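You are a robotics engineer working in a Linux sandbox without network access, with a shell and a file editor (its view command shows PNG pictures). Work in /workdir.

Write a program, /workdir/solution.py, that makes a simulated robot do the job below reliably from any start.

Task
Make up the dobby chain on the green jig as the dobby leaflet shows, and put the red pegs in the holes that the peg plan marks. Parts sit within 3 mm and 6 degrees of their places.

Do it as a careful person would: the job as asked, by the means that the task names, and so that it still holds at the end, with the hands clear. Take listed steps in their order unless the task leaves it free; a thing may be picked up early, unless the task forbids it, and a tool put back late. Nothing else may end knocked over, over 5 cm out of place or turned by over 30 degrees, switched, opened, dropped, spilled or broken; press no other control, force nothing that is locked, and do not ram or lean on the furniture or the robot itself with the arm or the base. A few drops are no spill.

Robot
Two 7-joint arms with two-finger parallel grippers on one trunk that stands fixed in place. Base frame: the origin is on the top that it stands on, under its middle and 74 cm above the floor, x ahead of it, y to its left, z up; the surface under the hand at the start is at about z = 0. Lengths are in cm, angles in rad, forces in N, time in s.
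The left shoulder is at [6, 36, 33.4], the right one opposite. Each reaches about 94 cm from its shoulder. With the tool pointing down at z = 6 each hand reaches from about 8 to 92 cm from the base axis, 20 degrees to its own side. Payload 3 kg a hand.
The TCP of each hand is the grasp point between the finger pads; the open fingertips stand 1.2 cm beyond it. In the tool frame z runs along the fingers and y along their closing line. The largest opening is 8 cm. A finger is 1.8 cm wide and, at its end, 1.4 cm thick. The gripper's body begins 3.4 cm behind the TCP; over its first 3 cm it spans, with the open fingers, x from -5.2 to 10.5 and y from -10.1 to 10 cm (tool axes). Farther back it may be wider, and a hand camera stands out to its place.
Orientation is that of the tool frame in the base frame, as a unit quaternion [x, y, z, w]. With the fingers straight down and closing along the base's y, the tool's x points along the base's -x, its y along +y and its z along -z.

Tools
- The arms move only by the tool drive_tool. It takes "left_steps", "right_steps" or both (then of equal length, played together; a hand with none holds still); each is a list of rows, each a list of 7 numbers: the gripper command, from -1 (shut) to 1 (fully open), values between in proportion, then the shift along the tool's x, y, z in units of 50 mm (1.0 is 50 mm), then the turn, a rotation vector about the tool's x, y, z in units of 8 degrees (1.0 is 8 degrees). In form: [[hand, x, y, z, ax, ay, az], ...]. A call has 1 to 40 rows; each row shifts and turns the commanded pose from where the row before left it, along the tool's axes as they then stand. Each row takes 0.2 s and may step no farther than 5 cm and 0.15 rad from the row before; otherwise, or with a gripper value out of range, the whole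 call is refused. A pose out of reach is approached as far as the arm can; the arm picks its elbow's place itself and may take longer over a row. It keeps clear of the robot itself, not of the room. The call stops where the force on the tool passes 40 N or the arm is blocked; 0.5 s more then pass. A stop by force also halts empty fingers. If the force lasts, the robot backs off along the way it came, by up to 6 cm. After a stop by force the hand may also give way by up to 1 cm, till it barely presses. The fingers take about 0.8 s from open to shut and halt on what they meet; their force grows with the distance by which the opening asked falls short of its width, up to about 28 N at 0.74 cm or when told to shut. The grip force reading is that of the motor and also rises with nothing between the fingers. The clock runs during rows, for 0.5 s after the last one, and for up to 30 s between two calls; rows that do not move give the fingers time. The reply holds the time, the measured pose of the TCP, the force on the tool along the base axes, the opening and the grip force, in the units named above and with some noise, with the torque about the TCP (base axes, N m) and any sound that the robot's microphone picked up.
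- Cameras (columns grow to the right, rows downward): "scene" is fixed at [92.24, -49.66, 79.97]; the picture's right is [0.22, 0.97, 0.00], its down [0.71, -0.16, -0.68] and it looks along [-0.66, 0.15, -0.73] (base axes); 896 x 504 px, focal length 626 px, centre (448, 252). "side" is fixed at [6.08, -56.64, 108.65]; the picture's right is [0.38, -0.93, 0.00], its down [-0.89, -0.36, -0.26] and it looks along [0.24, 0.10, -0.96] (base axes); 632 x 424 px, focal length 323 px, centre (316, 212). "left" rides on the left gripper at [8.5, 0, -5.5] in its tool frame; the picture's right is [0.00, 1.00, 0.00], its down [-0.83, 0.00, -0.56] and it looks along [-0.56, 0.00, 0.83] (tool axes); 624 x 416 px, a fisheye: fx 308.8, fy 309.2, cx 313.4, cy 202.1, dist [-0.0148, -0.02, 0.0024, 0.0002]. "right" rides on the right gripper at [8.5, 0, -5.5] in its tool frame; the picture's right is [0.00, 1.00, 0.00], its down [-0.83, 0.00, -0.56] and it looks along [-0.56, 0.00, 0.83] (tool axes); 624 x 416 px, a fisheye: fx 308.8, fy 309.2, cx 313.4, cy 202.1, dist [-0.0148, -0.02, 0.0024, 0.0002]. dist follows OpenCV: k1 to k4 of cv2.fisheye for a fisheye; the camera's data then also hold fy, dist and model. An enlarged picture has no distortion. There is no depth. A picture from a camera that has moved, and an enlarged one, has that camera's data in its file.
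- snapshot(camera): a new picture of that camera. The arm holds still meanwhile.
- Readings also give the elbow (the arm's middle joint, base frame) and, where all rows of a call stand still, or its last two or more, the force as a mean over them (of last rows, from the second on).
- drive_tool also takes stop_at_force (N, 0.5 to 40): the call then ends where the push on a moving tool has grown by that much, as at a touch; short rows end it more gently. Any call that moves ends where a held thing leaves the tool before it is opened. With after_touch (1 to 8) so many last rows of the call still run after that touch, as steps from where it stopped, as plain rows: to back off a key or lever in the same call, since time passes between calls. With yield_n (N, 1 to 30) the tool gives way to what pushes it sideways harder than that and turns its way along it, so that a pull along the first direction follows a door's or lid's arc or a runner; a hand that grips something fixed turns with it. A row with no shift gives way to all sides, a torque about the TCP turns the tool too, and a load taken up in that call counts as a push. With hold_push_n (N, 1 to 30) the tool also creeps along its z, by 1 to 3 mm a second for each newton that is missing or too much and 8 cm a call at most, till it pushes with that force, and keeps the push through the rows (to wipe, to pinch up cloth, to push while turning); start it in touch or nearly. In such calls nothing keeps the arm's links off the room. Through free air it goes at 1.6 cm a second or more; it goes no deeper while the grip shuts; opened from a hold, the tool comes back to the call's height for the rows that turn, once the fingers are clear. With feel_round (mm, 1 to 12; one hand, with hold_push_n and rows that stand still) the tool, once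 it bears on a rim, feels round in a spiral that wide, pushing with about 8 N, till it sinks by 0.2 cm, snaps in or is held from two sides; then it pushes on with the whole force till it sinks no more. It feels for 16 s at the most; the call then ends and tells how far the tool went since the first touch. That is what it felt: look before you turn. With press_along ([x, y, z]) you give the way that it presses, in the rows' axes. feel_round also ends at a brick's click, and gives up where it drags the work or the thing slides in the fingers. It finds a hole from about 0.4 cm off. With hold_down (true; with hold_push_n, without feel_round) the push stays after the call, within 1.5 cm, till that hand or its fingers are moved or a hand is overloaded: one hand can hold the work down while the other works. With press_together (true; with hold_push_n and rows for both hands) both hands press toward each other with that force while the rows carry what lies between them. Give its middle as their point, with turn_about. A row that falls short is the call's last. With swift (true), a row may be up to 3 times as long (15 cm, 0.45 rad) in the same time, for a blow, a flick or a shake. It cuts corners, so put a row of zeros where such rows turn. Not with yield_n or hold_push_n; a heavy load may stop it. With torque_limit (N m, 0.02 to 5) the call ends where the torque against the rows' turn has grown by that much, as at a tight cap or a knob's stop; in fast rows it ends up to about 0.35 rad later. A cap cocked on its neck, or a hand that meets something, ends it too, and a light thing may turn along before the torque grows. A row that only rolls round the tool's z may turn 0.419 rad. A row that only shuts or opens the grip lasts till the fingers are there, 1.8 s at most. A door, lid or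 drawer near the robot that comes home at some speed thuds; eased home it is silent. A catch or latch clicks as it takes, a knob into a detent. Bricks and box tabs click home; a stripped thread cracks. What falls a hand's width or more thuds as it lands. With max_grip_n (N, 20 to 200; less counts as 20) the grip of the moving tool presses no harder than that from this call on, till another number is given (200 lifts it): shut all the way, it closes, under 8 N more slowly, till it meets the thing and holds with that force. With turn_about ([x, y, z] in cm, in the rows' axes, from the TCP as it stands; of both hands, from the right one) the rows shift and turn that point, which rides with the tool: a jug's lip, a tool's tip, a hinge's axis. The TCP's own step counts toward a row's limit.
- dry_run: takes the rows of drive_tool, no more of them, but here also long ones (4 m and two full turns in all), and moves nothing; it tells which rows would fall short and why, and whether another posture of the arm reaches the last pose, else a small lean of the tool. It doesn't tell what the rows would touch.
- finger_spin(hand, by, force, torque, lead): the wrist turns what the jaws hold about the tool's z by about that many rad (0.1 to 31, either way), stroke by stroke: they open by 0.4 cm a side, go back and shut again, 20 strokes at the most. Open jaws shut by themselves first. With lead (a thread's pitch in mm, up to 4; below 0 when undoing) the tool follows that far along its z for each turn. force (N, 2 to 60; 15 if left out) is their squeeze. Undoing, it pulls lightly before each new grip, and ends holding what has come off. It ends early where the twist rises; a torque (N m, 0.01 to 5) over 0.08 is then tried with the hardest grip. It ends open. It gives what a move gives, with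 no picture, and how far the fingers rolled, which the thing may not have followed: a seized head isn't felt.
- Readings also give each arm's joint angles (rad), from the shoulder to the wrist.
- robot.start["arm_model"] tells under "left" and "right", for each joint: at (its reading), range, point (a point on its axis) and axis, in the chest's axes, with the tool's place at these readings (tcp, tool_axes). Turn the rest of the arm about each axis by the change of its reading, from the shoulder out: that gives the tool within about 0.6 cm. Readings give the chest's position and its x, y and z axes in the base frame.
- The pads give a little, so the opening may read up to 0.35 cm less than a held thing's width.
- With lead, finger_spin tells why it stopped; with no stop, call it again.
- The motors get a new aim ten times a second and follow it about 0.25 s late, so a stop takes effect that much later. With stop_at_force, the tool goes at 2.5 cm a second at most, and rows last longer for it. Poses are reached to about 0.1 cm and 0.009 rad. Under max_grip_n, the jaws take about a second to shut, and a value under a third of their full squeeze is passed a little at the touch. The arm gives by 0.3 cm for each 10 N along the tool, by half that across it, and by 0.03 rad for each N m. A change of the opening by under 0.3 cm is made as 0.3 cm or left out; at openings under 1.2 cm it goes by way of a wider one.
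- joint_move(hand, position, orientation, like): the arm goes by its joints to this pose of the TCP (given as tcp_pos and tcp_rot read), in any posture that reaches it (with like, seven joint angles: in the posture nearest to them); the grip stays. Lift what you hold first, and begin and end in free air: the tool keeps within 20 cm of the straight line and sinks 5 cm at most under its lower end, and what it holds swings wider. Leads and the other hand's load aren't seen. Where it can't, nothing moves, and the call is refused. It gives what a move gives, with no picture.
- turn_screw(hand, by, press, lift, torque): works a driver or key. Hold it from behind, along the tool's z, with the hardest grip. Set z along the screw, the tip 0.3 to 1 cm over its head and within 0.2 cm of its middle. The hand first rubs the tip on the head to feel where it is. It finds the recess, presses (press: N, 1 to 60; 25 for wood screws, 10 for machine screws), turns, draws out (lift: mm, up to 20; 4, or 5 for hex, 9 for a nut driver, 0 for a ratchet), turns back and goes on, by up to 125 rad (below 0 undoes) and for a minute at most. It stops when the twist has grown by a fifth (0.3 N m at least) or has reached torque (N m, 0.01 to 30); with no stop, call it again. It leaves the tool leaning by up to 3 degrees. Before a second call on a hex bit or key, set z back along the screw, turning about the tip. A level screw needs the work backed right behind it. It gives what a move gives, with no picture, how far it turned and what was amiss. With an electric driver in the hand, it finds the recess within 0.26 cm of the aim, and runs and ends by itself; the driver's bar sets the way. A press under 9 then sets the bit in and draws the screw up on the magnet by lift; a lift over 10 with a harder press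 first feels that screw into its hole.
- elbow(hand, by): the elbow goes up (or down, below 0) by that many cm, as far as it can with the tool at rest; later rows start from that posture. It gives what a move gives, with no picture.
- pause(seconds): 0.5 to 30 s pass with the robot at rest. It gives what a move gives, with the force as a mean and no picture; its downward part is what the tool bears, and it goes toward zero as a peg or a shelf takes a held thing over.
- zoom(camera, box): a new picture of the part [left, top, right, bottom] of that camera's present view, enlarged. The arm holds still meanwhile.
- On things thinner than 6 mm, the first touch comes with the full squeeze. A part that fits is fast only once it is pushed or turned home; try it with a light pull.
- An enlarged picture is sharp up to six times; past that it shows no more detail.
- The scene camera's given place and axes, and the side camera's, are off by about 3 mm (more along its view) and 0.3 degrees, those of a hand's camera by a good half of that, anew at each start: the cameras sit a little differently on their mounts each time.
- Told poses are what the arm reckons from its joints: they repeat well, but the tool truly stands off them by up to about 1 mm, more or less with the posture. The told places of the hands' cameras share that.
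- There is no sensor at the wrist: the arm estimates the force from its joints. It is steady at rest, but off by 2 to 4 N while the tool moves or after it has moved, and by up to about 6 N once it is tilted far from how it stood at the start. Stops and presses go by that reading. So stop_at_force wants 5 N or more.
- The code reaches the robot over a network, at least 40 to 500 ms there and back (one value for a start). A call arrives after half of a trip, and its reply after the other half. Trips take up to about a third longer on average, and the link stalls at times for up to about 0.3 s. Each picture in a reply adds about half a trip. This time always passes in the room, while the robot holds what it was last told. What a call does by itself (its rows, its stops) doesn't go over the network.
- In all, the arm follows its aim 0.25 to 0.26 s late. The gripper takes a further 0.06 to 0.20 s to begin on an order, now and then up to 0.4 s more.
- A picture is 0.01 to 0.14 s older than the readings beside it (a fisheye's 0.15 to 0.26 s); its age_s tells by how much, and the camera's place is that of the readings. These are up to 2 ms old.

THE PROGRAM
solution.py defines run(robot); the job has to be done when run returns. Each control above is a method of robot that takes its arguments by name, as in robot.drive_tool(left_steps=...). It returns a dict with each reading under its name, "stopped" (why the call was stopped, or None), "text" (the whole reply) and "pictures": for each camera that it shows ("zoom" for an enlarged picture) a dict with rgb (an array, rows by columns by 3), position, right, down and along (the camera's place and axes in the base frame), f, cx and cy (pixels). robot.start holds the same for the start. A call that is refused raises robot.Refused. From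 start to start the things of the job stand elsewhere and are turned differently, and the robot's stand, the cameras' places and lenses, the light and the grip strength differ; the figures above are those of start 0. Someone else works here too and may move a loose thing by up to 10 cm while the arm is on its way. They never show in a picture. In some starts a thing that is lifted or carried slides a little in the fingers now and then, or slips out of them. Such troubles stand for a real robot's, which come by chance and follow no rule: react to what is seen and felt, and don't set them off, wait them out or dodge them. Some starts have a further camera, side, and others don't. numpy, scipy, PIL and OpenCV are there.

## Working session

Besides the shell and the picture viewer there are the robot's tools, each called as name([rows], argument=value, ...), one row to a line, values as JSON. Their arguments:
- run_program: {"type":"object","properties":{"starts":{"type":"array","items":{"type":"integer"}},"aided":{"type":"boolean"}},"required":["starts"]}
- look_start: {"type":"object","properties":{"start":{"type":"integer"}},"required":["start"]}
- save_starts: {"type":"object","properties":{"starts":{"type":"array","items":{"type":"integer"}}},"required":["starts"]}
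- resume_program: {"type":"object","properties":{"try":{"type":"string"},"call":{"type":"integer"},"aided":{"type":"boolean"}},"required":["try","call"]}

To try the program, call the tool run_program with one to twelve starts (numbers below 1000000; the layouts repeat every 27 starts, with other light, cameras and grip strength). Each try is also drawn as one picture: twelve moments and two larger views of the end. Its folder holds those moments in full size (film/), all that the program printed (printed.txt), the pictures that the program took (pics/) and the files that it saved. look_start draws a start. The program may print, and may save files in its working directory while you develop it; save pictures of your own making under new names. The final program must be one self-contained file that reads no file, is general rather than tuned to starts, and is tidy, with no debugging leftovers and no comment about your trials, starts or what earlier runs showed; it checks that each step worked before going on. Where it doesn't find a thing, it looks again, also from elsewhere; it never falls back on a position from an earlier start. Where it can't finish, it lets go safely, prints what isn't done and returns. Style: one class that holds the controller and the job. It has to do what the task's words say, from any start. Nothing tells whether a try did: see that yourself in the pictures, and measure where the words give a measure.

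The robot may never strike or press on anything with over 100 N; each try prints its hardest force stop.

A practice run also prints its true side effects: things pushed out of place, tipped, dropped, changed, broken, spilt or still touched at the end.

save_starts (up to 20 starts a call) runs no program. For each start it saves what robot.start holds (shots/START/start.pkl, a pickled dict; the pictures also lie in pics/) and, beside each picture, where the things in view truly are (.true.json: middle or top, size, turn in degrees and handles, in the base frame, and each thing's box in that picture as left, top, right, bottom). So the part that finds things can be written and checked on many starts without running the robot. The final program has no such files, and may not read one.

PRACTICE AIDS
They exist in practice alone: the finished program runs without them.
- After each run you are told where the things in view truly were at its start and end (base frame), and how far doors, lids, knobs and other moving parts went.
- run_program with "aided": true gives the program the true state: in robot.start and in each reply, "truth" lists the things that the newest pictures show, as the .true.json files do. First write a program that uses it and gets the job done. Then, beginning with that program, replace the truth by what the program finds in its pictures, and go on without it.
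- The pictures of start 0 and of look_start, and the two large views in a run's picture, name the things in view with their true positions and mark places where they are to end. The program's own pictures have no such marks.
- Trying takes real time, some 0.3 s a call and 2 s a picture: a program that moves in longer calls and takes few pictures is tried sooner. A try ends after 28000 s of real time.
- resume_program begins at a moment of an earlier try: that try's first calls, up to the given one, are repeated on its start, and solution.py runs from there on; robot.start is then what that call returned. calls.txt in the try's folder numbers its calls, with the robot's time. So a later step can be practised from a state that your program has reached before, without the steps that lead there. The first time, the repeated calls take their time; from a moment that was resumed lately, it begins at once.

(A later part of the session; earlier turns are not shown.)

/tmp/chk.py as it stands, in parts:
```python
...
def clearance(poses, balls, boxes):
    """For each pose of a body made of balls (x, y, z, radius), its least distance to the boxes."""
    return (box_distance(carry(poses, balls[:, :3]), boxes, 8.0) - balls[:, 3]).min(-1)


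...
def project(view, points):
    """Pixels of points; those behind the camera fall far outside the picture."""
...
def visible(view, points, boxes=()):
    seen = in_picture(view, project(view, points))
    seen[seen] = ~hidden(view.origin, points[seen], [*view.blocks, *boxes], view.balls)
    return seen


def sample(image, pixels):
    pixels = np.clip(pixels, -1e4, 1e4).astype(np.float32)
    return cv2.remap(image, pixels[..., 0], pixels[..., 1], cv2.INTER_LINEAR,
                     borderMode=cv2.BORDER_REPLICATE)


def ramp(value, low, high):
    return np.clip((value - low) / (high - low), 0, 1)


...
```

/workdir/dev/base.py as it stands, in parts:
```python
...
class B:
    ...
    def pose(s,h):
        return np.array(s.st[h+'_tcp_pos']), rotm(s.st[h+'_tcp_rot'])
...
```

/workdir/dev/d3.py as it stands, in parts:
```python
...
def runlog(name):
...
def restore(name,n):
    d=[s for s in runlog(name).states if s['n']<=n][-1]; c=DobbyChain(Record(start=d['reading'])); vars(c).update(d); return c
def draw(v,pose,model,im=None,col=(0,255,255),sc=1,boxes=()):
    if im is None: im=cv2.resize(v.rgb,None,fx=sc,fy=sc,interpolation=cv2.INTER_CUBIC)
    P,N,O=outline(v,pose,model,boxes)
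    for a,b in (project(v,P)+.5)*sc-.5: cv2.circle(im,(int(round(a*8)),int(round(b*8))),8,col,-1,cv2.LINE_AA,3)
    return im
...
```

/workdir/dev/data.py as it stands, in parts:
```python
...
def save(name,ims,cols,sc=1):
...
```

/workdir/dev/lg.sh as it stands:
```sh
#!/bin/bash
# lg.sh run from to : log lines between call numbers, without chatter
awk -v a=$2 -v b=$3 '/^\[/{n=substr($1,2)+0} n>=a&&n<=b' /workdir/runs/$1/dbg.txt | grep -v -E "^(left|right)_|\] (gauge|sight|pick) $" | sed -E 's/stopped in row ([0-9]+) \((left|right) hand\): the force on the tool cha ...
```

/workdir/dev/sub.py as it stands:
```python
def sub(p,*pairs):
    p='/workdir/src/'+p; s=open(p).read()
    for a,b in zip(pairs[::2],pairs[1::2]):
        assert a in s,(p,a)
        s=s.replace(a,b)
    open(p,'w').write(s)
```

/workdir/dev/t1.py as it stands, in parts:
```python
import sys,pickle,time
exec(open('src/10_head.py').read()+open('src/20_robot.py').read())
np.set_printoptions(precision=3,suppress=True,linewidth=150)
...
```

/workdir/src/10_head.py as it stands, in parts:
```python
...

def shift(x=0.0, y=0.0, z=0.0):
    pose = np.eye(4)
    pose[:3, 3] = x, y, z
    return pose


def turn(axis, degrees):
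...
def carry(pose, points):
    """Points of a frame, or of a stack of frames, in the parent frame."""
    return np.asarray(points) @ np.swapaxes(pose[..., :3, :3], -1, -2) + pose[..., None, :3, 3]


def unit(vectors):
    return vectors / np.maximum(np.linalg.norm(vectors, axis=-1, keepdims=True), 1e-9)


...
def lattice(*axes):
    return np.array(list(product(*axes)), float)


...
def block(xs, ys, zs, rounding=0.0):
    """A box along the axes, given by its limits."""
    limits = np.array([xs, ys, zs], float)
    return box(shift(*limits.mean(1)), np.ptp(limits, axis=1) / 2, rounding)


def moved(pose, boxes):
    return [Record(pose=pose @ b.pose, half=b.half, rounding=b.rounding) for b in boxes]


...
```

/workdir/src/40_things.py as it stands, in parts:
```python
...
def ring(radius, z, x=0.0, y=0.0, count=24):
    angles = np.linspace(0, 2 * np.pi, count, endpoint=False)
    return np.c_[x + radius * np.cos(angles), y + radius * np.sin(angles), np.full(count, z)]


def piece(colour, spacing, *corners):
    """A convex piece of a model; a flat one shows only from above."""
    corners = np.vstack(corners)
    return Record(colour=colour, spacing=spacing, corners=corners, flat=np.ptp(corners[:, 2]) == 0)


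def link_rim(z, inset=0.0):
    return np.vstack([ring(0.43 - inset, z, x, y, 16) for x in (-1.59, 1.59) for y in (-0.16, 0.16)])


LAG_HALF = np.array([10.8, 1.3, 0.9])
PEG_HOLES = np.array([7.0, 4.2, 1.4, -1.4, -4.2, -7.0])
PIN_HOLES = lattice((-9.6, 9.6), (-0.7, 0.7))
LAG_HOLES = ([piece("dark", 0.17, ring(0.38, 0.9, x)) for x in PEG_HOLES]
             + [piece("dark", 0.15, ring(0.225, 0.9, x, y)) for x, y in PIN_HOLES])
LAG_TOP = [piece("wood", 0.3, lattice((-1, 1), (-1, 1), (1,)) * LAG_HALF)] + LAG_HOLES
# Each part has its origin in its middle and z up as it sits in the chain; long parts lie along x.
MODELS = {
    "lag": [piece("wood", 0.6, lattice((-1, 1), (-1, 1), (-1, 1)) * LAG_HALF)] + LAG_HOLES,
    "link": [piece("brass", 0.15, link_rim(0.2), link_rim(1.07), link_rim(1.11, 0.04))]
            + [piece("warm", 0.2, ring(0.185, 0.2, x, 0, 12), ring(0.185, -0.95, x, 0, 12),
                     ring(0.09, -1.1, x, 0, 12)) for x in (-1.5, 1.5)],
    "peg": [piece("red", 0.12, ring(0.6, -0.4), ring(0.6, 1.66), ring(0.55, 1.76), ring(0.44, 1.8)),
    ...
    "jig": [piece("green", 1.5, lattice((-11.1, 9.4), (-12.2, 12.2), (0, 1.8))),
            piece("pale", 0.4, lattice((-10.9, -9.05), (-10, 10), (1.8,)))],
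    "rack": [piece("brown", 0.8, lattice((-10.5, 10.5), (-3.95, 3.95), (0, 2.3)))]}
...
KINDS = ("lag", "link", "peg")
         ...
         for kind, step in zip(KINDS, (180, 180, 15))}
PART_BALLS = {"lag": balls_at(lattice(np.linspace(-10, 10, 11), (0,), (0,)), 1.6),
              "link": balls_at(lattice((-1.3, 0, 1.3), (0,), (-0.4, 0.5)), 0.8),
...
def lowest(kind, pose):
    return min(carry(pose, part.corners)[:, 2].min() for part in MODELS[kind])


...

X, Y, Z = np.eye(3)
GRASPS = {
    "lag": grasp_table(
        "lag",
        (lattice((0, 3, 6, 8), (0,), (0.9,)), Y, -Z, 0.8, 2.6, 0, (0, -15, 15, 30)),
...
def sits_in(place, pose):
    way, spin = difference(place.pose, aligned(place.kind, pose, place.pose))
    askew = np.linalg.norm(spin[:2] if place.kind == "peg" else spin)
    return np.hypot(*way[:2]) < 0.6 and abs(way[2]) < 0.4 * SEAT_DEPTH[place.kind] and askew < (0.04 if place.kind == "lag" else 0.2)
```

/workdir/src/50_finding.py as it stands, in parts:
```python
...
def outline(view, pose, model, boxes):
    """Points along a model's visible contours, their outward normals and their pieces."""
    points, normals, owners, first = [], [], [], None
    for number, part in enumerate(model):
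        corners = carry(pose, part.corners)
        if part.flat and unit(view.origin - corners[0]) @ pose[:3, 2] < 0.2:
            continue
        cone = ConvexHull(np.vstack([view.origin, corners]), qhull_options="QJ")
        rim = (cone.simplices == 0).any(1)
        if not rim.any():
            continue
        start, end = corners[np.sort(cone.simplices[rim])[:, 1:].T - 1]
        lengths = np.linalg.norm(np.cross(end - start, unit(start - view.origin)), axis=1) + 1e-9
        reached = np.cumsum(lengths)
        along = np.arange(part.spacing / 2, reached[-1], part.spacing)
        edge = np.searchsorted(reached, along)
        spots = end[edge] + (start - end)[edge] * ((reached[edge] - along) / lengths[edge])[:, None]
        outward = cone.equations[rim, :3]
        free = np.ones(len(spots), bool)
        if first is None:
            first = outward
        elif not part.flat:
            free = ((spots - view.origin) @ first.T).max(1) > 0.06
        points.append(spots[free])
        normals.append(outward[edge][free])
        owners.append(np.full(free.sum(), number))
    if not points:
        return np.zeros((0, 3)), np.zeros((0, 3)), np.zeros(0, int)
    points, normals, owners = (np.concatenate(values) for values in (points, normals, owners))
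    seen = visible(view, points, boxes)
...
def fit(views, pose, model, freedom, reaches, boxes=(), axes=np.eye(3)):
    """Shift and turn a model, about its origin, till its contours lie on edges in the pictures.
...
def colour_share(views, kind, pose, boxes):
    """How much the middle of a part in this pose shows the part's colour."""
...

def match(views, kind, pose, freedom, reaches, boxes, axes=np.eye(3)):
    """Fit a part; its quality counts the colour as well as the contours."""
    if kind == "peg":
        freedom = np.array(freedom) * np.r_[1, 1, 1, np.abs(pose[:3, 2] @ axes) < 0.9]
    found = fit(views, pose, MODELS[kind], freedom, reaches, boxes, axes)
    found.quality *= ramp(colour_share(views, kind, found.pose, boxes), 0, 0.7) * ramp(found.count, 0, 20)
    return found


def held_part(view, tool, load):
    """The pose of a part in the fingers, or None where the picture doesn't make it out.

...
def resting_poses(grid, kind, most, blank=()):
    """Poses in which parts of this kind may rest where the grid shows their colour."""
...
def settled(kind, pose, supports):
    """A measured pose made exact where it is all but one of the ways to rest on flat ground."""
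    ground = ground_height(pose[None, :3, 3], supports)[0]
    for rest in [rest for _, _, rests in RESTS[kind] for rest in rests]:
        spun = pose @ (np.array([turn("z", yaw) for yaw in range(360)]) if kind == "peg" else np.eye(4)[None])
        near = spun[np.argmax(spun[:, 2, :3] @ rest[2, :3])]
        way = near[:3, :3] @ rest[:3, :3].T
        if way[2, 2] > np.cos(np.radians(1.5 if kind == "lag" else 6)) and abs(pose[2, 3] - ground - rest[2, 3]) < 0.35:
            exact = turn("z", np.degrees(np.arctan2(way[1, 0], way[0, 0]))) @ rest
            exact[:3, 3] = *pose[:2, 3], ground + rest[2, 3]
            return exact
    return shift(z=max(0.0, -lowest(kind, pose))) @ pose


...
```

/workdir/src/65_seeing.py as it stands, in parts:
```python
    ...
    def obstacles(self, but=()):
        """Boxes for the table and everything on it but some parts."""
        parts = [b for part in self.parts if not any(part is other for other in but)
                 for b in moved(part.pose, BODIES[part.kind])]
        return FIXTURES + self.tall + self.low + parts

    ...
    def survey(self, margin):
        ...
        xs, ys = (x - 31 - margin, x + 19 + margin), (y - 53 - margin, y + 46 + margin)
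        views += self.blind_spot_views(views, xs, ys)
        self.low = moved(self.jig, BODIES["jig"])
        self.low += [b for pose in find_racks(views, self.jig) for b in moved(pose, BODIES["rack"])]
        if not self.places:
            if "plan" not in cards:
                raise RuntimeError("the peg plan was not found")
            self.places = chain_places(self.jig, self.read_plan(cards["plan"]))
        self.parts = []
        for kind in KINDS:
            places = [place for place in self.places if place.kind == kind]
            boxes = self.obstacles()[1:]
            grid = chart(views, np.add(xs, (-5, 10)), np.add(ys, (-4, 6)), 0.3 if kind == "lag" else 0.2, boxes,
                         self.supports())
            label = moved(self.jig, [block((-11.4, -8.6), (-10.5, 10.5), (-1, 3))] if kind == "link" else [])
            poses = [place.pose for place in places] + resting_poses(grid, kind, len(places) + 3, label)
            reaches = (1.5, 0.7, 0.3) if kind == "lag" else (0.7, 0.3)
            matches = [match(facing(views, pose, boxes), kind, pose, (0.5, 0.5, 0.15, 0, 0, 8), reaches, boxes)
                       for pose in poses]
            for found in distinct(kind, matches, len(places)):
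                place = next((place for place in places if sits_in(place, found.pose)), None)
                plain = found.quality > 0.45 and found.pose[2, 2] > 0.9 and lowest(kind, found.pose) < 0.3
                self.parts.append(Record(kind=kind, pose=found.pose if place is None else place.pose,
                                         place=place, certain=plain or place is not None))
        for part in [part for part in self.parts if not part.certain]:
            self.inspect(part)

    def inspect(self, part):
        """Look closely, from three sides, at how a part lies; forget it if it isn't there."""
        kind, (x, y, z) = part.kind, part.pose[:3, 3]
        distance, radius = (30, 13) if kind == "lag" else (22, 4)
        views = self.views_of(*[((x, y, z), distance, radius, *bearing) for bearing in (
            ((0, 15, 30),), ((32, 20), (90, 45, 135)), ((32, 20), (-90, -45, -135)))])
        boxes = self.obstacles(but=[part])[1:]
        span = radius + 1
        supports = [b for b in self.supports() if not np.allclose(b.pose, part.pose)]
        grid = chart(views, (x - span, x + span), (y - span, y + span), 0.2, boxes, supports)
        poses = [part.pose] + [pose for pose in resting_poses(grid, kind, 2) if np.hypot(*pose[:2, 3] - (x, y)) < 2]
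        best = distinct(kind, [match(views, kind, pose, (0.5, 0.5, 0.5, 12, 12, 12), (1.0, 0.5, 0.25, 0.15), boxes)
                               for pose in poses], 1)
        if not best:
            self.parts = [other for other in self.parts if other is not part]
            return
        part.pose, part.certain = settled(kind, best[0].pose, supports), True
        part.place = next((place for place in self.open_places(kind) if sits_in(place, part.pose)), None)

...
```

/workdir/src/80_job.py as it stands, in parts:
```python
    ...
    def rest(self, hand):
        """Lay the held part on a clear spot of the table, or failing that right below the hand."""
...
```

```bash
cd /workdir; cat > /tmp/e.py <<'E'
exec(open('dev/sub.py').read())
sub('40_things.py',
'''def piece(colour, spacing, *corners):
    """A convex piece of a model; a flat one shows only from above."""
    corners = np.vstack(corners)
    return Record(colour=colour, spacing=spacing, corners=corners, flat=np.ptp(corners[:, 2]) == 0)
''','''def piece(colour, spacing, *corners, normal=None):
    """A convex piece of a model; a flat one has a normal and shows only from that side."""
    return Record(colour=colour, spacing=spacing, corners=np.vstack(corners), normal=normal)
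''',
'''LAG_HOLES = ([piece("dark", 0.17, ring(0.38, 0.9, x)) for x in PEG_HOLES]
             + [piece("dark", 0.15, ring(0.225, 0.9, x, y)) for x, y in PIN_HOLES])
LAG_TOP = [piece("wood", 0.3, lattice((-1, 1), (-1, 1), (1,)) * LAG_HALF)] + LAG_HOLES
''','''LAG_HOLES = ([piece("dark", 0.17, ring(0.38, 0.9, x), normal=Z) for x in PEG_HOLES]
             + [piece("dark", 0.15, ring(0.225, 0.9, x, y), normal=Z) for x, y in PIN_HOLES])
LAG_TOP = [piece("wood", 0.3, lattice((-1, 1), (-1, 1), (1,)) * LAG_HALF, normal=Z)] + LAG_HOLES
''',
'''    "link": [piece("brass", 0.15, link_rim(0.2), link_rim(1.07), link_rim(1.11, 0.04))]
''','''    "link": [piece("brass", 0.2, link_rim(0.2), link_rim(1.07), link_rim(1.11, 0.04)),
             piece("brass", 0.2, link_rim(1.11, 0.02), normal=Z), piece("brass", 0.2, link_rim(0.2), normal=-Z)]
            + [piece("brass", 0.2, lattice((-1.9, 1.9), (0.59 * side,), (0.2, 1.1)), normal=side * Y) for side in (-1, 1)]
''',
'lattice((-10.9, -9.05), (-10, 10), (1.8,)))]','lattice((-10.9, -9.05), (-10, 10), (1.8,)), normal=Z)]',
'X, Y, Z = np.eye(3)\nGRASPS','GRASPS',
'''PART_BALLS = {''','''# Moves after which a part looks much as before.
LINK_FLIP = shift(z=1.3) @ turn("x", 180)
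LOOK_ALIKES = {"lag": [shift(1.4 * n) for n in range(-6, 7) if n], "link": [LINK_FLIP], "peg": []}
PART_BALLS = {''')
sub('10_head.py','''def shift(x=0.0''','''X, Y, Z = np.eye(3)


def shift(x=0.0''')
sub('50_finding.py',
'if part.flat and unit(view.origin - corners[0]) @ pose[:3, 2] < 0.2:','if part.normal is not None and unit(view.origin - corners[0]) @ pose[:3, :3] @ part.normal < 0.2:',
'elif not part.flat:','elif part.normal is None:',
'''def match(views, kind, pose, freedom, reaches, boxes, axes=np.eye(3)):
    """Fit a part; its quality counts the colour as well as the contours."""
''','''def pin_evidence(views, pose, boxes):
    """Along a link's pins, the number of points that stand out as a streak less those that don't."""
    points = carry(pose, lattice((-1.5, 1.5), (0,), np.linspace(-0.9, -0.05, 6)))
    body = moved(pose, [block((-1.9, 1.9), (-0.6, 0.6), (0.2, 1.1))])
    evidence = 0.0
    for view in views:
        seen = points[visible(view, points, [*boxes, *body])]
        if len(seen):
            across = unit(np.cross(seen - view.origin, pose[:3, 2] + 0.05 * pose[:3, 0]))
            spots = seen[:, None] + across[:, None] * np.array([-0.36, 0.36, -0.11, 0, 0.11])[:, None]
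            colours = np.log(sample(view.smooth, project(view, spots)) + 20)
            colours -= 0.6 * colours.mean(-1, keepdims=True)
            streak = ((colours[:, 2:] - colours[:, :1]) * (colours[:, 2:] - colours[:, 1:2])).sum(-1).max(1)
            evidence += (2 * ramp(np.sqrt(np.maximum(streak, 0)), 0.1, 0.4) - 1).sum()
    return evidence


def match(views, kind, pose, freedom, reaches, boxes, axes=np.eye(3)):
    """Fit a part; its quality counts the colour, and a link's pins, as well as the contours."""
''',
'''ramp(found.count, 0, 20)
    return found
''','''ramp(found.count, 0, 20)
    if kind == "link":
        lead = pin_evidence(views, found.pose, boxes) - pin_evidence(views, found.pose @ LINK_FLIP, boxes)
        found.quality *= np.interp(lead, (-5, -1.5, 20), (0.3, 1, 1.2))
    return found
''')
E
python3 /tmp/e.py; cat dev/data.py | head -30; cat > dev/i3.py <<'E'
# redo the logged inspections offline
exec(open('/workdir/dev/d3.py').read())
import re
NAMES = {"lag": "dobby lag", "link": "brass link", "peg": "dobby peg"}
def parse(p,z,yaw):
    p=np.array(p.split(),float); z=unit(np.array(z.split(),float)); yaw=np.radians(float(yaw)); x=np.array([np.cos(yaw),np.sin(yaw),0]); x=x-z*(x@z)
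    x=unit(x) if np.linalg.norm(x)>0.3 else np.array([0,0,-1.]); x=unit(x-z*(x@z))
    P=np.eye(4); P[:3]=np.c_[x,np.cross(z,x),z,p]; return P
_d=distinct; Q=[]
def distinct(kind,ms,most):
    Q[:]=sorted([round(m.quality,2) for m in ms],reverse=True); return _d(kind,ms,most)
kind=sys.argv[1]; errs=[]
for name in sorted(os.path.basename(p) for pat in sys.argv[2:] for p in glob.glob('/workdir/runs/'+pat)):
    L=runlog(name); txt=open(f'/workdir/runs/{name}/dbg.txt').read()
    for m in re.finditer(r'\[(\d+)\] inspect '+kind+r' \[(.*?)\] z\[(.*?)\] yaw(\S+)\n.*?\[(\d+)\] inspect done',txt,re.S):
        a,b=int(m[1]),int(m[5]); vs=[view(name,n) for n in L.views if a<n<=b]
        st=[s for s in L.states if s['n']>=b]
        if not vs or not st: continue
        c=restore(name,st[0]['n']); P=parse(m[2],m[3],m[4])
        part=Record(kind=kind,pose=P,place=None,certain=False)
        c.parts=[p for p in c.parts if np.linalg.norm(p.pose[:2,3]-P[:2,3])>1.5]+[part]; c.views_of=lambda *a:vs
        c.inspect(part); kept=any(p is part for p in c.parts)
        T=[t for v in vs for t in v.truth if t['name']==NAMES[kind] and np.linalg.norm(np.array(t['centre'])-P[:3,3])<2.5]
        e=part.pose[:3,3]-T[0]['centre'] if T else None
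        tilt=np.degrees(np.arccos(np.clip(part.pose[2,2],-1,1)))
        bad=(T and (not kept or np.abs(e).max()>0.25 or abs(tilt-T[0]['tilt'])>3)) or (kept and not T)
        if T and kept: errs.append((Q[0],*e))
        if bad or (T and Q[0]<0.4): print(name,a,b,'kept' if kept else 'LOST',e is not None and e.round(2),round(tilt),T and T[0]['tilt'],[float(q) for q in Q[:4]])
errs=np.array(errs); print(len(errs),np.percentile(errs[:,0],[0,10,50]).round(2),errs[:,1:].mean(0).round(2),errs[:,1:].std(0).round(2))
E
python3 dev/i3.py link '019_*'
```

```text
import sys,pickle,time,glob,os
exec(''.join(open(f).read() for f in sorted(glob.glob('/workdir/src/[1-5]*.py'))))
np.set_printoptions(precision=2,suppress=True,linewidth=170)
def load(s):
    f=sorted(glob.glob(f'/workdir/runs/01[3-5]_start{s}/log.pkl'))[-1]
    L=pickle.load(open(f,'rb')); V=[]; truth={}
    for l in L:
        p=dict(l['pic']); p['rgb']=cv2.imdecode(p['rgb'],1); v=make_view(p); v.tag=l['tag']; v.hand=l['hand']; r=l['reading']; v.reading=r
        v.tool=shift(*r[v.hand+'_tcp_pos']); v.tool[:3,:3]=Rotation.from_quat(r[v.hand+'_tcp_rot']).as_matrix()
        V.append(v)
        for t in r.get('truth',[]): truth[(t['name'],tuple(t['centre']))]=t
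    return V,list(truth.values())
STARTS=sorted({int(f.split('start')[1].split('/')[0]) for f in glob.glob('/workdir/runs/01[3-5]_start*/log.pkl')})
def save(name,ims,cols,sc=1):
    h=max(x.shape[0] for x in ims); w=max(x.shape[1] for x in ims); rows=-(-len(ims)//cols)
    M=np.zeros((rows*h,cols*w,3),np.uint8)
    for i,x in enumerate(ims):
        if x.ndim==2: x=np.dstack([x]*3)
        M[i//cols*h:i//cols*h+x.shape[0],i%cols*w:i%cols*w+x.shape[1]]=x
    if sc!=1: M=cv2.resize(M,None,fx=sc,fy=sc,interpolation=cv2.INTER_AREA if sc<1 else cv2.INTER_CUBIC)
    cv2.imwrite(name,M[...,::-1])
019_start0 294 303 kept [ 0.11 -0.06 -0.01] 90 90 [0.36, 0.36, 0.3, 0.27]
019_start0 633 642 kept [ 0.13  0.05 -0.01] 90 90 [0.39, 0.35, 0.15, 0.08]
019_start0 723 732 kept [0.01 0.06 0.16] 164 180 [0.34, 0.32, 0.23, 0.17]
019_start1 92 101 kept [ 0.03  0.07 -0.01] 90 90 [0.37, 0.34, 0.21, 0.09]
019_start1 101 110 kept [ 0.11  0.04 -0.01] 90 90 [0.38, 0.38, 0.24, 0.21]
019_start1 460 469 kept [-0.01  0.03 -0.01] 90 90 [0.34, 0.32, 0.22, 0.08]
019_start1 469 480 kept [-0.13 -0.11  0.24] 173 180 [0.45, 0.45, 0.25, 0.25]
019_start1 570 580 kept [ 0.03  0.06 -0.01] 90 90 [0.37, 0.36, 0.23, 0.08]
019_start1 705 714 kept [ 0.15  0.11 -0.01] 90 90 [0.34, 0.34, 0.07, 0.06]
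019_start12 407 417 LOST [-0.1  -0.07  0.07] 90 90 [0.27, 0.26, 0.26, 0.07]
019_start12 528 539 kept [ 0.68 -0.08 -0.8 ] 0 90 [0.37, 0.35, 0.34, 0.09]
019_start12 687 698 LOST [-0.1  -0.06  0.1 ] 90 90 [0.27, 0.27, 0.27, 0.07]
019_start2 141 155 kept [0.13 0.08 0.44] 5 0 [0.41, 0.39, 0.25, 0.25]
019_start4 281 290 kept [0.   0.1  0.12] 172 180 [0.42, 0.42, 0.3, 0.12]
019_start5 78 87 kept [0.23 0.06 0.02] 7 0 [0.35, 0.34, 0.18, 0.17]
019_start5 246 257 kept [0.26 0.01 0.17] 8 0 [0.43, 0.43, 0.27, 0.24]
019_start5 257 266 kept [0.15 0.03 0.  ] 0 0 [0.39, 0.39, 0.22, 0.2]
019_start5 275 285 kept [0.14 0.07 0.  ] 0 0 [0.38, 0.37, 0.18, 0.18]
019_start7 83 101 kept [0.22 0.07 0.03] 7 0 [0.53, 0.49, 0.28, 0.19]
019_start8 322 332 kept [-0.09 -0.07  0.02] 8 0 [0.58, 0.56, 0.24, 0.17]
019_start8 572 587 kept [0.25 0.09 0.  ] 0 0 [0.38, 0.38, 0.27, 0.2]
019_start9 449 458 kept [0.21 0.05 0.16] 98 90 [0.38, 0.37, 0.24, 0.09]
019_start9 525 534 kept [0.22 0.04 0.16] 98 90 [0.4, 0.4, 0.25, 0.08]
019_start9 602 611 kept [0.24 0.06 0.2 ] 100 90 [0.35, 0.34, 0.23, 0.08]
019_start9 660 669 kept [0.23 0.04 0.17] 99 90 [0.37, 0.36, 0.23, 0.09]
019_start9 714 723 kept [0.21 0.06 0.16] 98 90 [0.39, 0.37, 0.25, 0.09]
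019_start9 773 782 kept [0.24 0.01 0.24] 104 90 [0.41, 0.4, 0.08, 0.06]
019_start9 1193 1203 kept [0.05 0.07 0.16] 96 90 [0.42, 0.37, 0.27, 0.09]
62 [0.34 0.37 0.44] [0.12 0.04 0.03] [0.11 0.06 0.14]
```

```bash
cd /workdir; cat >> dev/i3.py <<'E'
E
python3 - <<'E'
s=open('/workdir/dev/i3.py').read()
s=s.replace("        if T and kept: errs","        if os.environ.get('SHOW') and f'{name[9:]}:{a}' in os.environ['SHOW'].split():\n            IMS+=[draw(v,BEST[0],MODELS[kind],boxes=c.obstacles(but=[part])[1:])[132:492,132:492] for v in vs[:3]]; print([ (round(fit([v],BEST[0],MODELS[kind],(.2,.2,0,0,0,0),(.2,.1)).quality,2), round(colour_share([v],kind,BEST[0],[]),2)) for v in vs])\n        if T and kept: errs")
s=s.replace("Q=[]","Q=[]; BEST=[]; IMS=[]").replace("reverse=True); return","reverse=True); BEST[:]=[max(ms,key=lambda m:m.quality).pose]; return")
s+="if IMS: save('/workdir/dev/v.png',IMS,6,0.75)\n"
open('/workdir/dev/i3.py','w').write(s)
E
SHOW="12:407 9:449 2:141 0:723 5:78 0:294" python3 dev/i3.py link 019_start12 019_start9 019_start2 019_start0 019_start5 | grep '^\['  | sed 's/np.float[0-9]*//g'
```

```text
[((0.31), (0.99)), ((0.31), (0.99)), ((0.24), (0.66))]
[((0.32), (0.99)), ((0.32), (0.99)), ((0.31), (0.98))]
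[((0.26), (0.96)), ((0.24), (0.97)), ((0.23), (0.93))]
[((0.3), (0.99)), ((0.31), (0.99)), ((0.39), (0.99))]
[((0.38), (0.99)), ((0.39), (0.99)), ((0.32), (0.99))]
[((0.29), (0.99)), ((0.29), (0.91)), ((0.32), (0.99))]
```

View /workdir/dev/v.png

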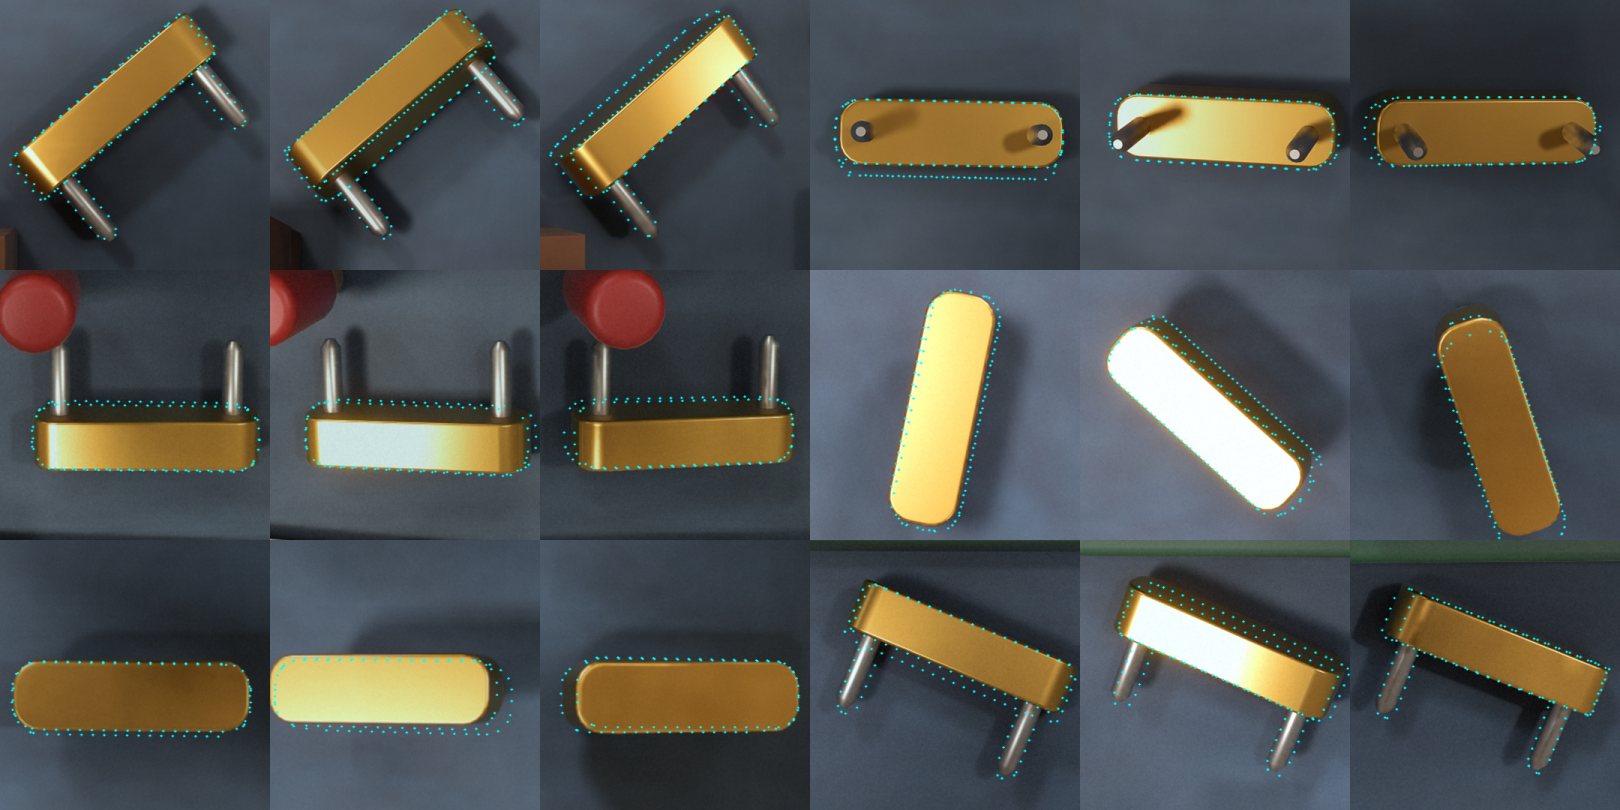

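```bash
cd /workdir; cat > /tmp/e.py <<'E'
exec(open('dev/sub.py').read())
sub('65_seeing.py',
'''        poses = [part.pose] + [pose for pose in resting_poses(grid, kind, 2) if np.hypot(*pose[:2, 3] - (x, y)) < 2]
        best = distinct(kind, [match(views, kind, pose, (0.5, 0.5, 0.5, 12, 12, 12), (1.0, 0.5, 0.25, 0.15), boxes)
                               for pose in poses], 1)
''','''        poses = [part.pose] + [pose for pose in resting_poses(grid, kind, 2) if np.hypot(*pose[:2, 3] - (x, y)) < 2]
        level = [match(views, kind, pose, (0.5, 0.5, 0.1, 0, 0, 12), (1.0, 0.6, 0.4), boxes) for pose in poses]
        askew = [match(views, kind, found.pose, (0.5, 0.5, 0.5, 15, 15, 12), (1.0, 0.6, 0.4), boxes) for found in level]
        for found in askew:
            found.quality *= 0.85 * (lowest(kind, found.pose) > -0.3)
        best = distinct(kind, level + askew, 1)
''')
sub('50_finding.py',
'''        if way[2, 2] > np.cos(np.radians(1.5 if kind == "lag" else 6)) and abs(pose[2, 3] - ground - rest[2, 3]) < 0.35:
''','''        upright = way[2, 2] > np.cos(np.radians(1.5 if kind == "lag" else 6))
        if upright and abs(pose[2, 3] - ground - rest[2, 3]) < 0.35 and ground + lowest(kind, rest) > -0.1:
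''')
E
python3 /tmp/e.py; python3 dev/i3.py link '019_*'; python3 dev/i3.py peg '019_*';  python3 dev/i3.py lag '019_*'
```

```text
019_start10 78 87 kept [0.26 0.18 0.06] 15 0 [0.69, 0.69, 0.56, 0.56]
019_start12 687 698 kept [ 0.25  0.05 -0.03] 71 90 [0.49, 0.49, 0.44, 0.44]
64 [0.45 0.56 0.64] [ 0.1   0.04 -0.  ] [0.07 0.05 0.01]
019_start0 1365 1374 kept False 90 [] [0.65, 0.65, 0.56, 0.56]
019_start0 1473 1482 kept False 90 [] [0.65, 0.65, 0.56, 0.56]
019_start0 1544 1553 kept False 90 [] [0.64, 0.64, 0.55, 0.55]
019_start10 96 105 kept False 90 [] [0.63, 0.62, 0.53, 0.53]
019_start10 424 433 kept False 90 [] [0.65, 0.65, 0.58, 0.55]
019_start12 116 125 kept False 90 [] [0.69, 0.69, 0.59, 0.59]
019_start12 189 198 kept False 0 [] [0.68, 0.68, 0.58, 0.57]
019_start12 207 216 kept False 90 [] [0.7, 0.7, 0.59, 0.59]
019_start12 417 426 kept False 0 [] [0.67, 0.66, 0.57, 0.56]
019_start12 444 453 kept False 90 [] [0.7, 0.7, 0.59, 0.59]
019_start12 557 566 kept False 90 [] [0.7, 0.69, 0.59, 0.59]
019_start12 717 726 kept False 0 [] [0.66, 0.65, 0.57, 0.57]
019_start12 735 744 kept False 90 [] [0.66, 0.66, 0.56, 0.56]
019_start12 871 880 kept False 0 [] [0.67, 0.66, 0.57, 0.57]
019_start12 898 907 kept False 90 [] [0.7, 0.7, 0.59, 0.59]
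019_start2 155 165 kept False 90 [] [0.63, 0.63, 0.53, 0.53]
019_start4 71 80 kept [ 1.39  1.27 -1.2 ] 90 0 [0.67, 0.66, 0.57, 0.57]
019_start4 290 299 kept [ 1.39  1.26 -1.2 ] 90 0 [0.67, 0.67, 0.57, 0.57]
019_start4 358 367 kept [ 1.39  1.28 -1.2 ] 90 0 [0.67, 0.67, 0.57, 0.57]
019_start4 597 606 kept [ 1.39  1.28 -1.2 ] 90 0 [0.65, 0.65, 0.55, 0.55]
019_start4 940 949 kept False 90 [] [0.66, 0.66, 0.57, 0.57]
019_start4 1020 1029 kept False 90 [] [0.67, 0.67, 0.57, 0.57]
019_start4 1101 1110 kept False 90 [] [0.66, 0.66, 0.57, 0.57]
019_start4 1199 1209 kept False 90 [] [0.66, 0.65, 0.56, 0.55]
019_start4 1260 1269 kept False 90 [] [0.68, 0.68, 0.58, 0.58]
019_start4 1332 1341 kept False 90 [] [0.67, 0.67, 0.57, 0.57]
019_start4 1405 1415 kept False 90 [] [0.66, 0.66, 0.56, 0.56]
019_start4 1467 1476 kept False 90 [] [0.67, 0.67, 0.57, 0.57]
019_start5 131 142 kept False 0 [] [0.53, 0.53, 0.47, 0.47]
019_start5 294 303 kept False 0 [] [0.54, 0.54, 0.47, 0.47]
019_start5 312 321 kept False 0 [] [0.58, 0.57, 0.49, 0.48]
019_start5 351 363 kept False 0 [] [0.53, 0.53, 0.46, 0.46]
019_start7 117 126 kept False 90 [] [0.62, 0.62, 0.53, 0.53]
019_start7 126 137 kept False 90 [] [0.62, 0.62, 0.53, 0.53]
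019_start8 740 749 kept False 0 [] [0.63, 0.63, 0.54, 0.54]
019_start8 768 777 kept False 90 [] [0.49, 0.45, 0.45, 0.41]
019_start8 885 894 kept False 90 [] [0.65, 0.65, 0.56, 0.56]
019_start8 993 1002 kept False 90 [] [0.65, 0.65, 0.55, 0.55]
58 [0.48 0.56 0.64] [ 0.18  0.13 -0.08] [0.34 0.32 0.3 ]
4 [0.63 0.63 0.65] [0.11 0.09 0.03] [0.07 0.07 0.06]
```

```bash
cd /workdir; cat > /tmp/e.py <<'E'
exec(open('dev/sub.py').read())
sub('65_seeing.py',
'''        for found in askew:
            found.quality *= 0.85 * (lowest(kind, found.pose) > -0.3)
''','''        for found in askew:
            propped = clearance(found.pose, PART_BALLS[kind], boxes) < 0.3 and lowest(kind, found.pose) > -0.3
            found.quality *= 0.85 * propped
''',
'''        self.parts = []
        for kind in KINDS:
''','''        filled = [part.place for part in self.parts if part.place]
        self.parts = []
        for kind in KINDS:
''',
'''place = next((place for place in places if sits_in(place, found.pose)), None)
                plain''','''place = next((place for place in filled if place.kind == kind and sits_in(place, found.pose)), None)
                plain''')
E
python3 /tmp/e.py; python3 dev/i3.py link '019_*'
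for x in "0 447 460" "0 556 569" "8 648 660" "12 330 341"; do set -- $x; echo "== $1"; dev/lg.sh 019_start$1 $2 $3 140 | grep -v "fit " | tail -9; done
```

```text
64 [0.44 0.56 0.64] [ 0.09  0.04 -0.  ] [0.06 0.04 0.  ]
== 0
[452] drive left 10 {'stop_at_force': 8} [33.56 -4.44 1.64] w 5.2 F [ 1.9 -1.2 -0.2] t 798.0 
[453] drive left 1 [33.55 -4.44 1.66] w 3.88 F [ 1.9 -1.4 -0.2] t 799.6 
[454] drive left 3 [33.46 -4.43 5.25] w 3.88 F [ 1.2 -0.4 -2.4] t 801.2 
[455] drive left 4 [33.52 -4.47 10.45] w 3.88 F [ 2.5 -0.4 -2.2] t 803.5 
[457] gauge done 0.1s tool in part [0. 1.05 0.13] z[-0.01 -0.97 0.25] yaw-87.3
[457] hand_over 
[458] joint left 0 [35.84 -9.14 25.06] w 3.92 F [-0.5 -1.6 -0.2] t 807.1 
[460] !! gauge a link slipped out of the left hand
[460] !! hand_over a link slipped out of the left hand
== 0
[563] gauge done 0.2s tool in part [ 0.1 0.85 -0.87] z[ 0.03 -0.79 0.62] yaw-91.5
[563] hand_over 
[564] joint left 0 [32.48 -1.88 16.95] w 3.88 F [ 2.7 -0.7 -0.9] t 1019.5 
[565] joint left 0 [36.38 -7.86 23.91] w 3.88 F [ 2.4 -1. -0.7] t 1021.9 
[567] gauge done 0.2s tool in part [ 0.09 1.05 -0.08] z[-0. -0.97 0.25] yaw-86.2
[567] hand_over 
[568] joint left 0 [32.34 -2.24 17.37] w 3.88 F [ 1.2 -2.1 -1. ] t 1026.2 
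[569] joint left 0 [36.31 -7.29 23.59] w 0.0 F [ 2.7 -2. 0.2] t 1028.5 stopped (left hand): the held thing left the tool; the commanded pose
[569] !! hand_over the left arm was stopped on its way
== 8
[653] drive left 10 {'stop_at_force': 8} [26.27 -6.12 4.2 ] w 2.21 F [0.4 0.8 0.7] t 1061.0 
[654] drive left 1 [26.27 -6.12 4.22] w 1.09 F [0.7 0.8 0.7] t 1062.1 
[655] drive left 3 [26.17 -6. 8.01] w 1.09 F [ 0.1 -1.3 -0.6] t 1063.4 
[656] drive left 4 [26.16 -5.98 12.94] w 1.09 F [-1.1 -1. -1. ] t 1064.8 
[658] gauge done 0.1s tool in part [ 0.09 -0.21 2.35] z[-0.09 0.32 -0.94] yaw105.1
[658] insert [31.32 11.07 4. ] left w1.2 pitch19 gap1.00 tool [31.5 10.93 6.35] z[-0.24 0.23 -0.94] yaw135.0
[659] joint left 0 [31.58 2.74 15.23] w 1.09 F [-1.9 -1.4 -0.8] t 1068.5 
[660] joint left 0 [31.62 9.08 13.57] w 0.0 F [-0.1 0.1 -0.3] t 1070.6 stopped (left hand): the held thing left the tool; the commanded pose
[660] !! insert the left arm was stopped on its way
== 12
[334] drive right 2 [ 49.81 -33.82 6.5 ] w 5.26 F [1.2 2.2 1.6] t 488.6 
[335] drive right 10 {'stop_at_force': 8} [ 49.94 -33.81 2.76] w 5.26 F [0.2 0.2 1.1] t 491.2 
[336] drive right 1 [ 49.94 -33.8 2.77] w 3.9 F [-0.2 0.3 0.9] t 492.3 
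[337] drive right 3 [ 49.85 -33.85 6.52] w 3.9 F [-0.1 -0.7 -0.9] t 493.5 
[338] drive right 4 [ 49.84 -33.84 11.36] w 3.9 F [-2. 1.2 -1.7] t 494.8 
[340] gauge done 0.1s tool in part [-0.01 0.1 1.71] z[ 0.01 -0.03 -1. ] yaw89.8
[340] insert [29. 11.53 3.4 ] right w4.0 pitch2 gap0.96 tool [29.01 11.43 5.11] z[-0.01 0.03 -1. ] yaw-90.0
[341] joint right 0 [48.65 -3.67 18.6 ] w 0.0 F [ 2.5 -0.3 0.3] t 497.7 stopped (right hand): the held thing left the tool; the commanded po
[341] !! insert the right arm was stopped on its way
```

```bash
cd /workdir; cat > dev/s1.py <<'E'
import sys,glob,re,os,numpy as np
np.set_printoptions(precision=2,suppress=True)
for r in sorted(p for pat in sys.argv[1:] for p in glob.glob('/workdir/runs/'+pat)):
    txt=open(r+'/dbg.txt').read().split('\n'); out=[]; cur=None; n=0
    for l in txt:
        m=re.match(r'\[(\d+)\] (next_pick|stranded) done \S+ \[(.*?)\] z\[(.*?)\] yaw(\S+) (\w+) w(\S+) pitch(\d+) gap\S+ tool \[(.*?)\]',l)
        if m: cur=dict(n=m[1],w=m[7],p=m[8],g=[],t=None); n+=1
        if cur is None: continue
        m=re.match(r'\[(\d+)\] gauge done \S+ tool in part \[(.*?)\] z\[(.*?)\]',l)
        if m:
            p,z=np.array(m[2].split(),float),np.array(m[3].split(),float)
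            a=np.degrees(np.arccos(np.clip(-z[2],-1,1))); tip=p+0.6*z
            if cur['g']:
                d=np.linalg.norm(tip-cur['g'][0]); da=np.degrees(np.arccos(np.clip(z@cur['g'][1]/np.linalg.norm(z)/np.linalg.norm(cur['g'][1]),-1,1)))
                if (d>0.25 or da>7) and da<70: out.append(f"{m[1]}:w{cur['w']} s{d:.1f}/{da:.0f}")
            cur['g']=(tip,z)
        if 'left the tool' in l or 'slipped out' in l:
            if not cur.get('d'): out.append(f"{l[1:l.index(']')]}:w{cur['w']}p{cur['p']} DROP(+{int(l[1:l.index(']')])-int(cur['n'])})"); cur['d']=1
    print(os.path.basename(r)[4:],n,' | '.join(out))
E
python3 dev/s1.py '019_*' '018_*' '017_*'
```

```text
Traceback (most recent call last):
  File "/workdir/dev/s1.py", line 4, in <module>
    txt=open(r+'/dbg.txt').read().split('\n'); out=[]; cur=None; n=0
        ~~~~^^^^^^^^^^^^^^
FileNotFoundError: [Errno 2] No such file or directory: '/workdir/runs/017_start0/dbg.txt'
```

```bash
cd /workdir; python3 dev/s1.py '019_*' '018_*'
```

```text
Traceback (most recent call last):
  File "/workdir/dev/s1.py", line 4, in <module>
    txt=open(r+'/dbg.txt').read().split('\n'); out=[]; cur=None; n=0
        ~~~~^^^^^^^^^^^^^^
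FileNotFoundError: [Errno 2] No such file or directory: '/workdir/runs/018_start0/dbg.txt'
```

```bash
cd /workdir; python3 dev/s1.py '019_*'
```

```text
start0 34 97:w0.7p110 DROP(+19) | 225:w1.15p30 DROP(+13) | 460:w4.0p105 DROP(+18) | 563:w4.0 s0.6/23 | 567:w4.0 s0.6/24 | 569:w4.0p105 DROP(+25) | 669:w4.0 s0.7/3 | 672:w4.0 s0.4/3 | 1302:w1.2p0 DROP(+16)
start1 23 396:w4.0p180 DROP(+9) | 502:w1.15p15 DROP(+13) | 737:w0.85p90 DROP(+14) | 912:w4.0 s0.2/7
start10 20 348:w1.15 s0.2/9 | 749:w1.2 s0.3/11
start12 12 341:w4.0p0 DROP(+13) | 462:w1.15p15 DROP(+9)
start14 0 
start2 20 324:w1.15 s0.6/15
start3 9 
start4 31 541:w4.0 s0.6/49 | 1038:w1.2p0 DROP(+9)
start5 21 477:w1.15 s0.4/0 | 622:w4.0 s0.3/1 | 642:w4.0 s0.1/9 | 719:w1.2 s0.3/2
start7 20 430:w4.0 s0.5/17
start8 25 660:w1.2p20 DROP(+13) | 928:w1.2 s0.3/3
start9 41 163:w2.6 s0.3/0 | 369:w1.15p15 DROP(+8) | 953:w1.15p15 DROP(+20) | 1128:w1.15p15 DROP(+12) | 1956:w1.2 s0.5/2
```

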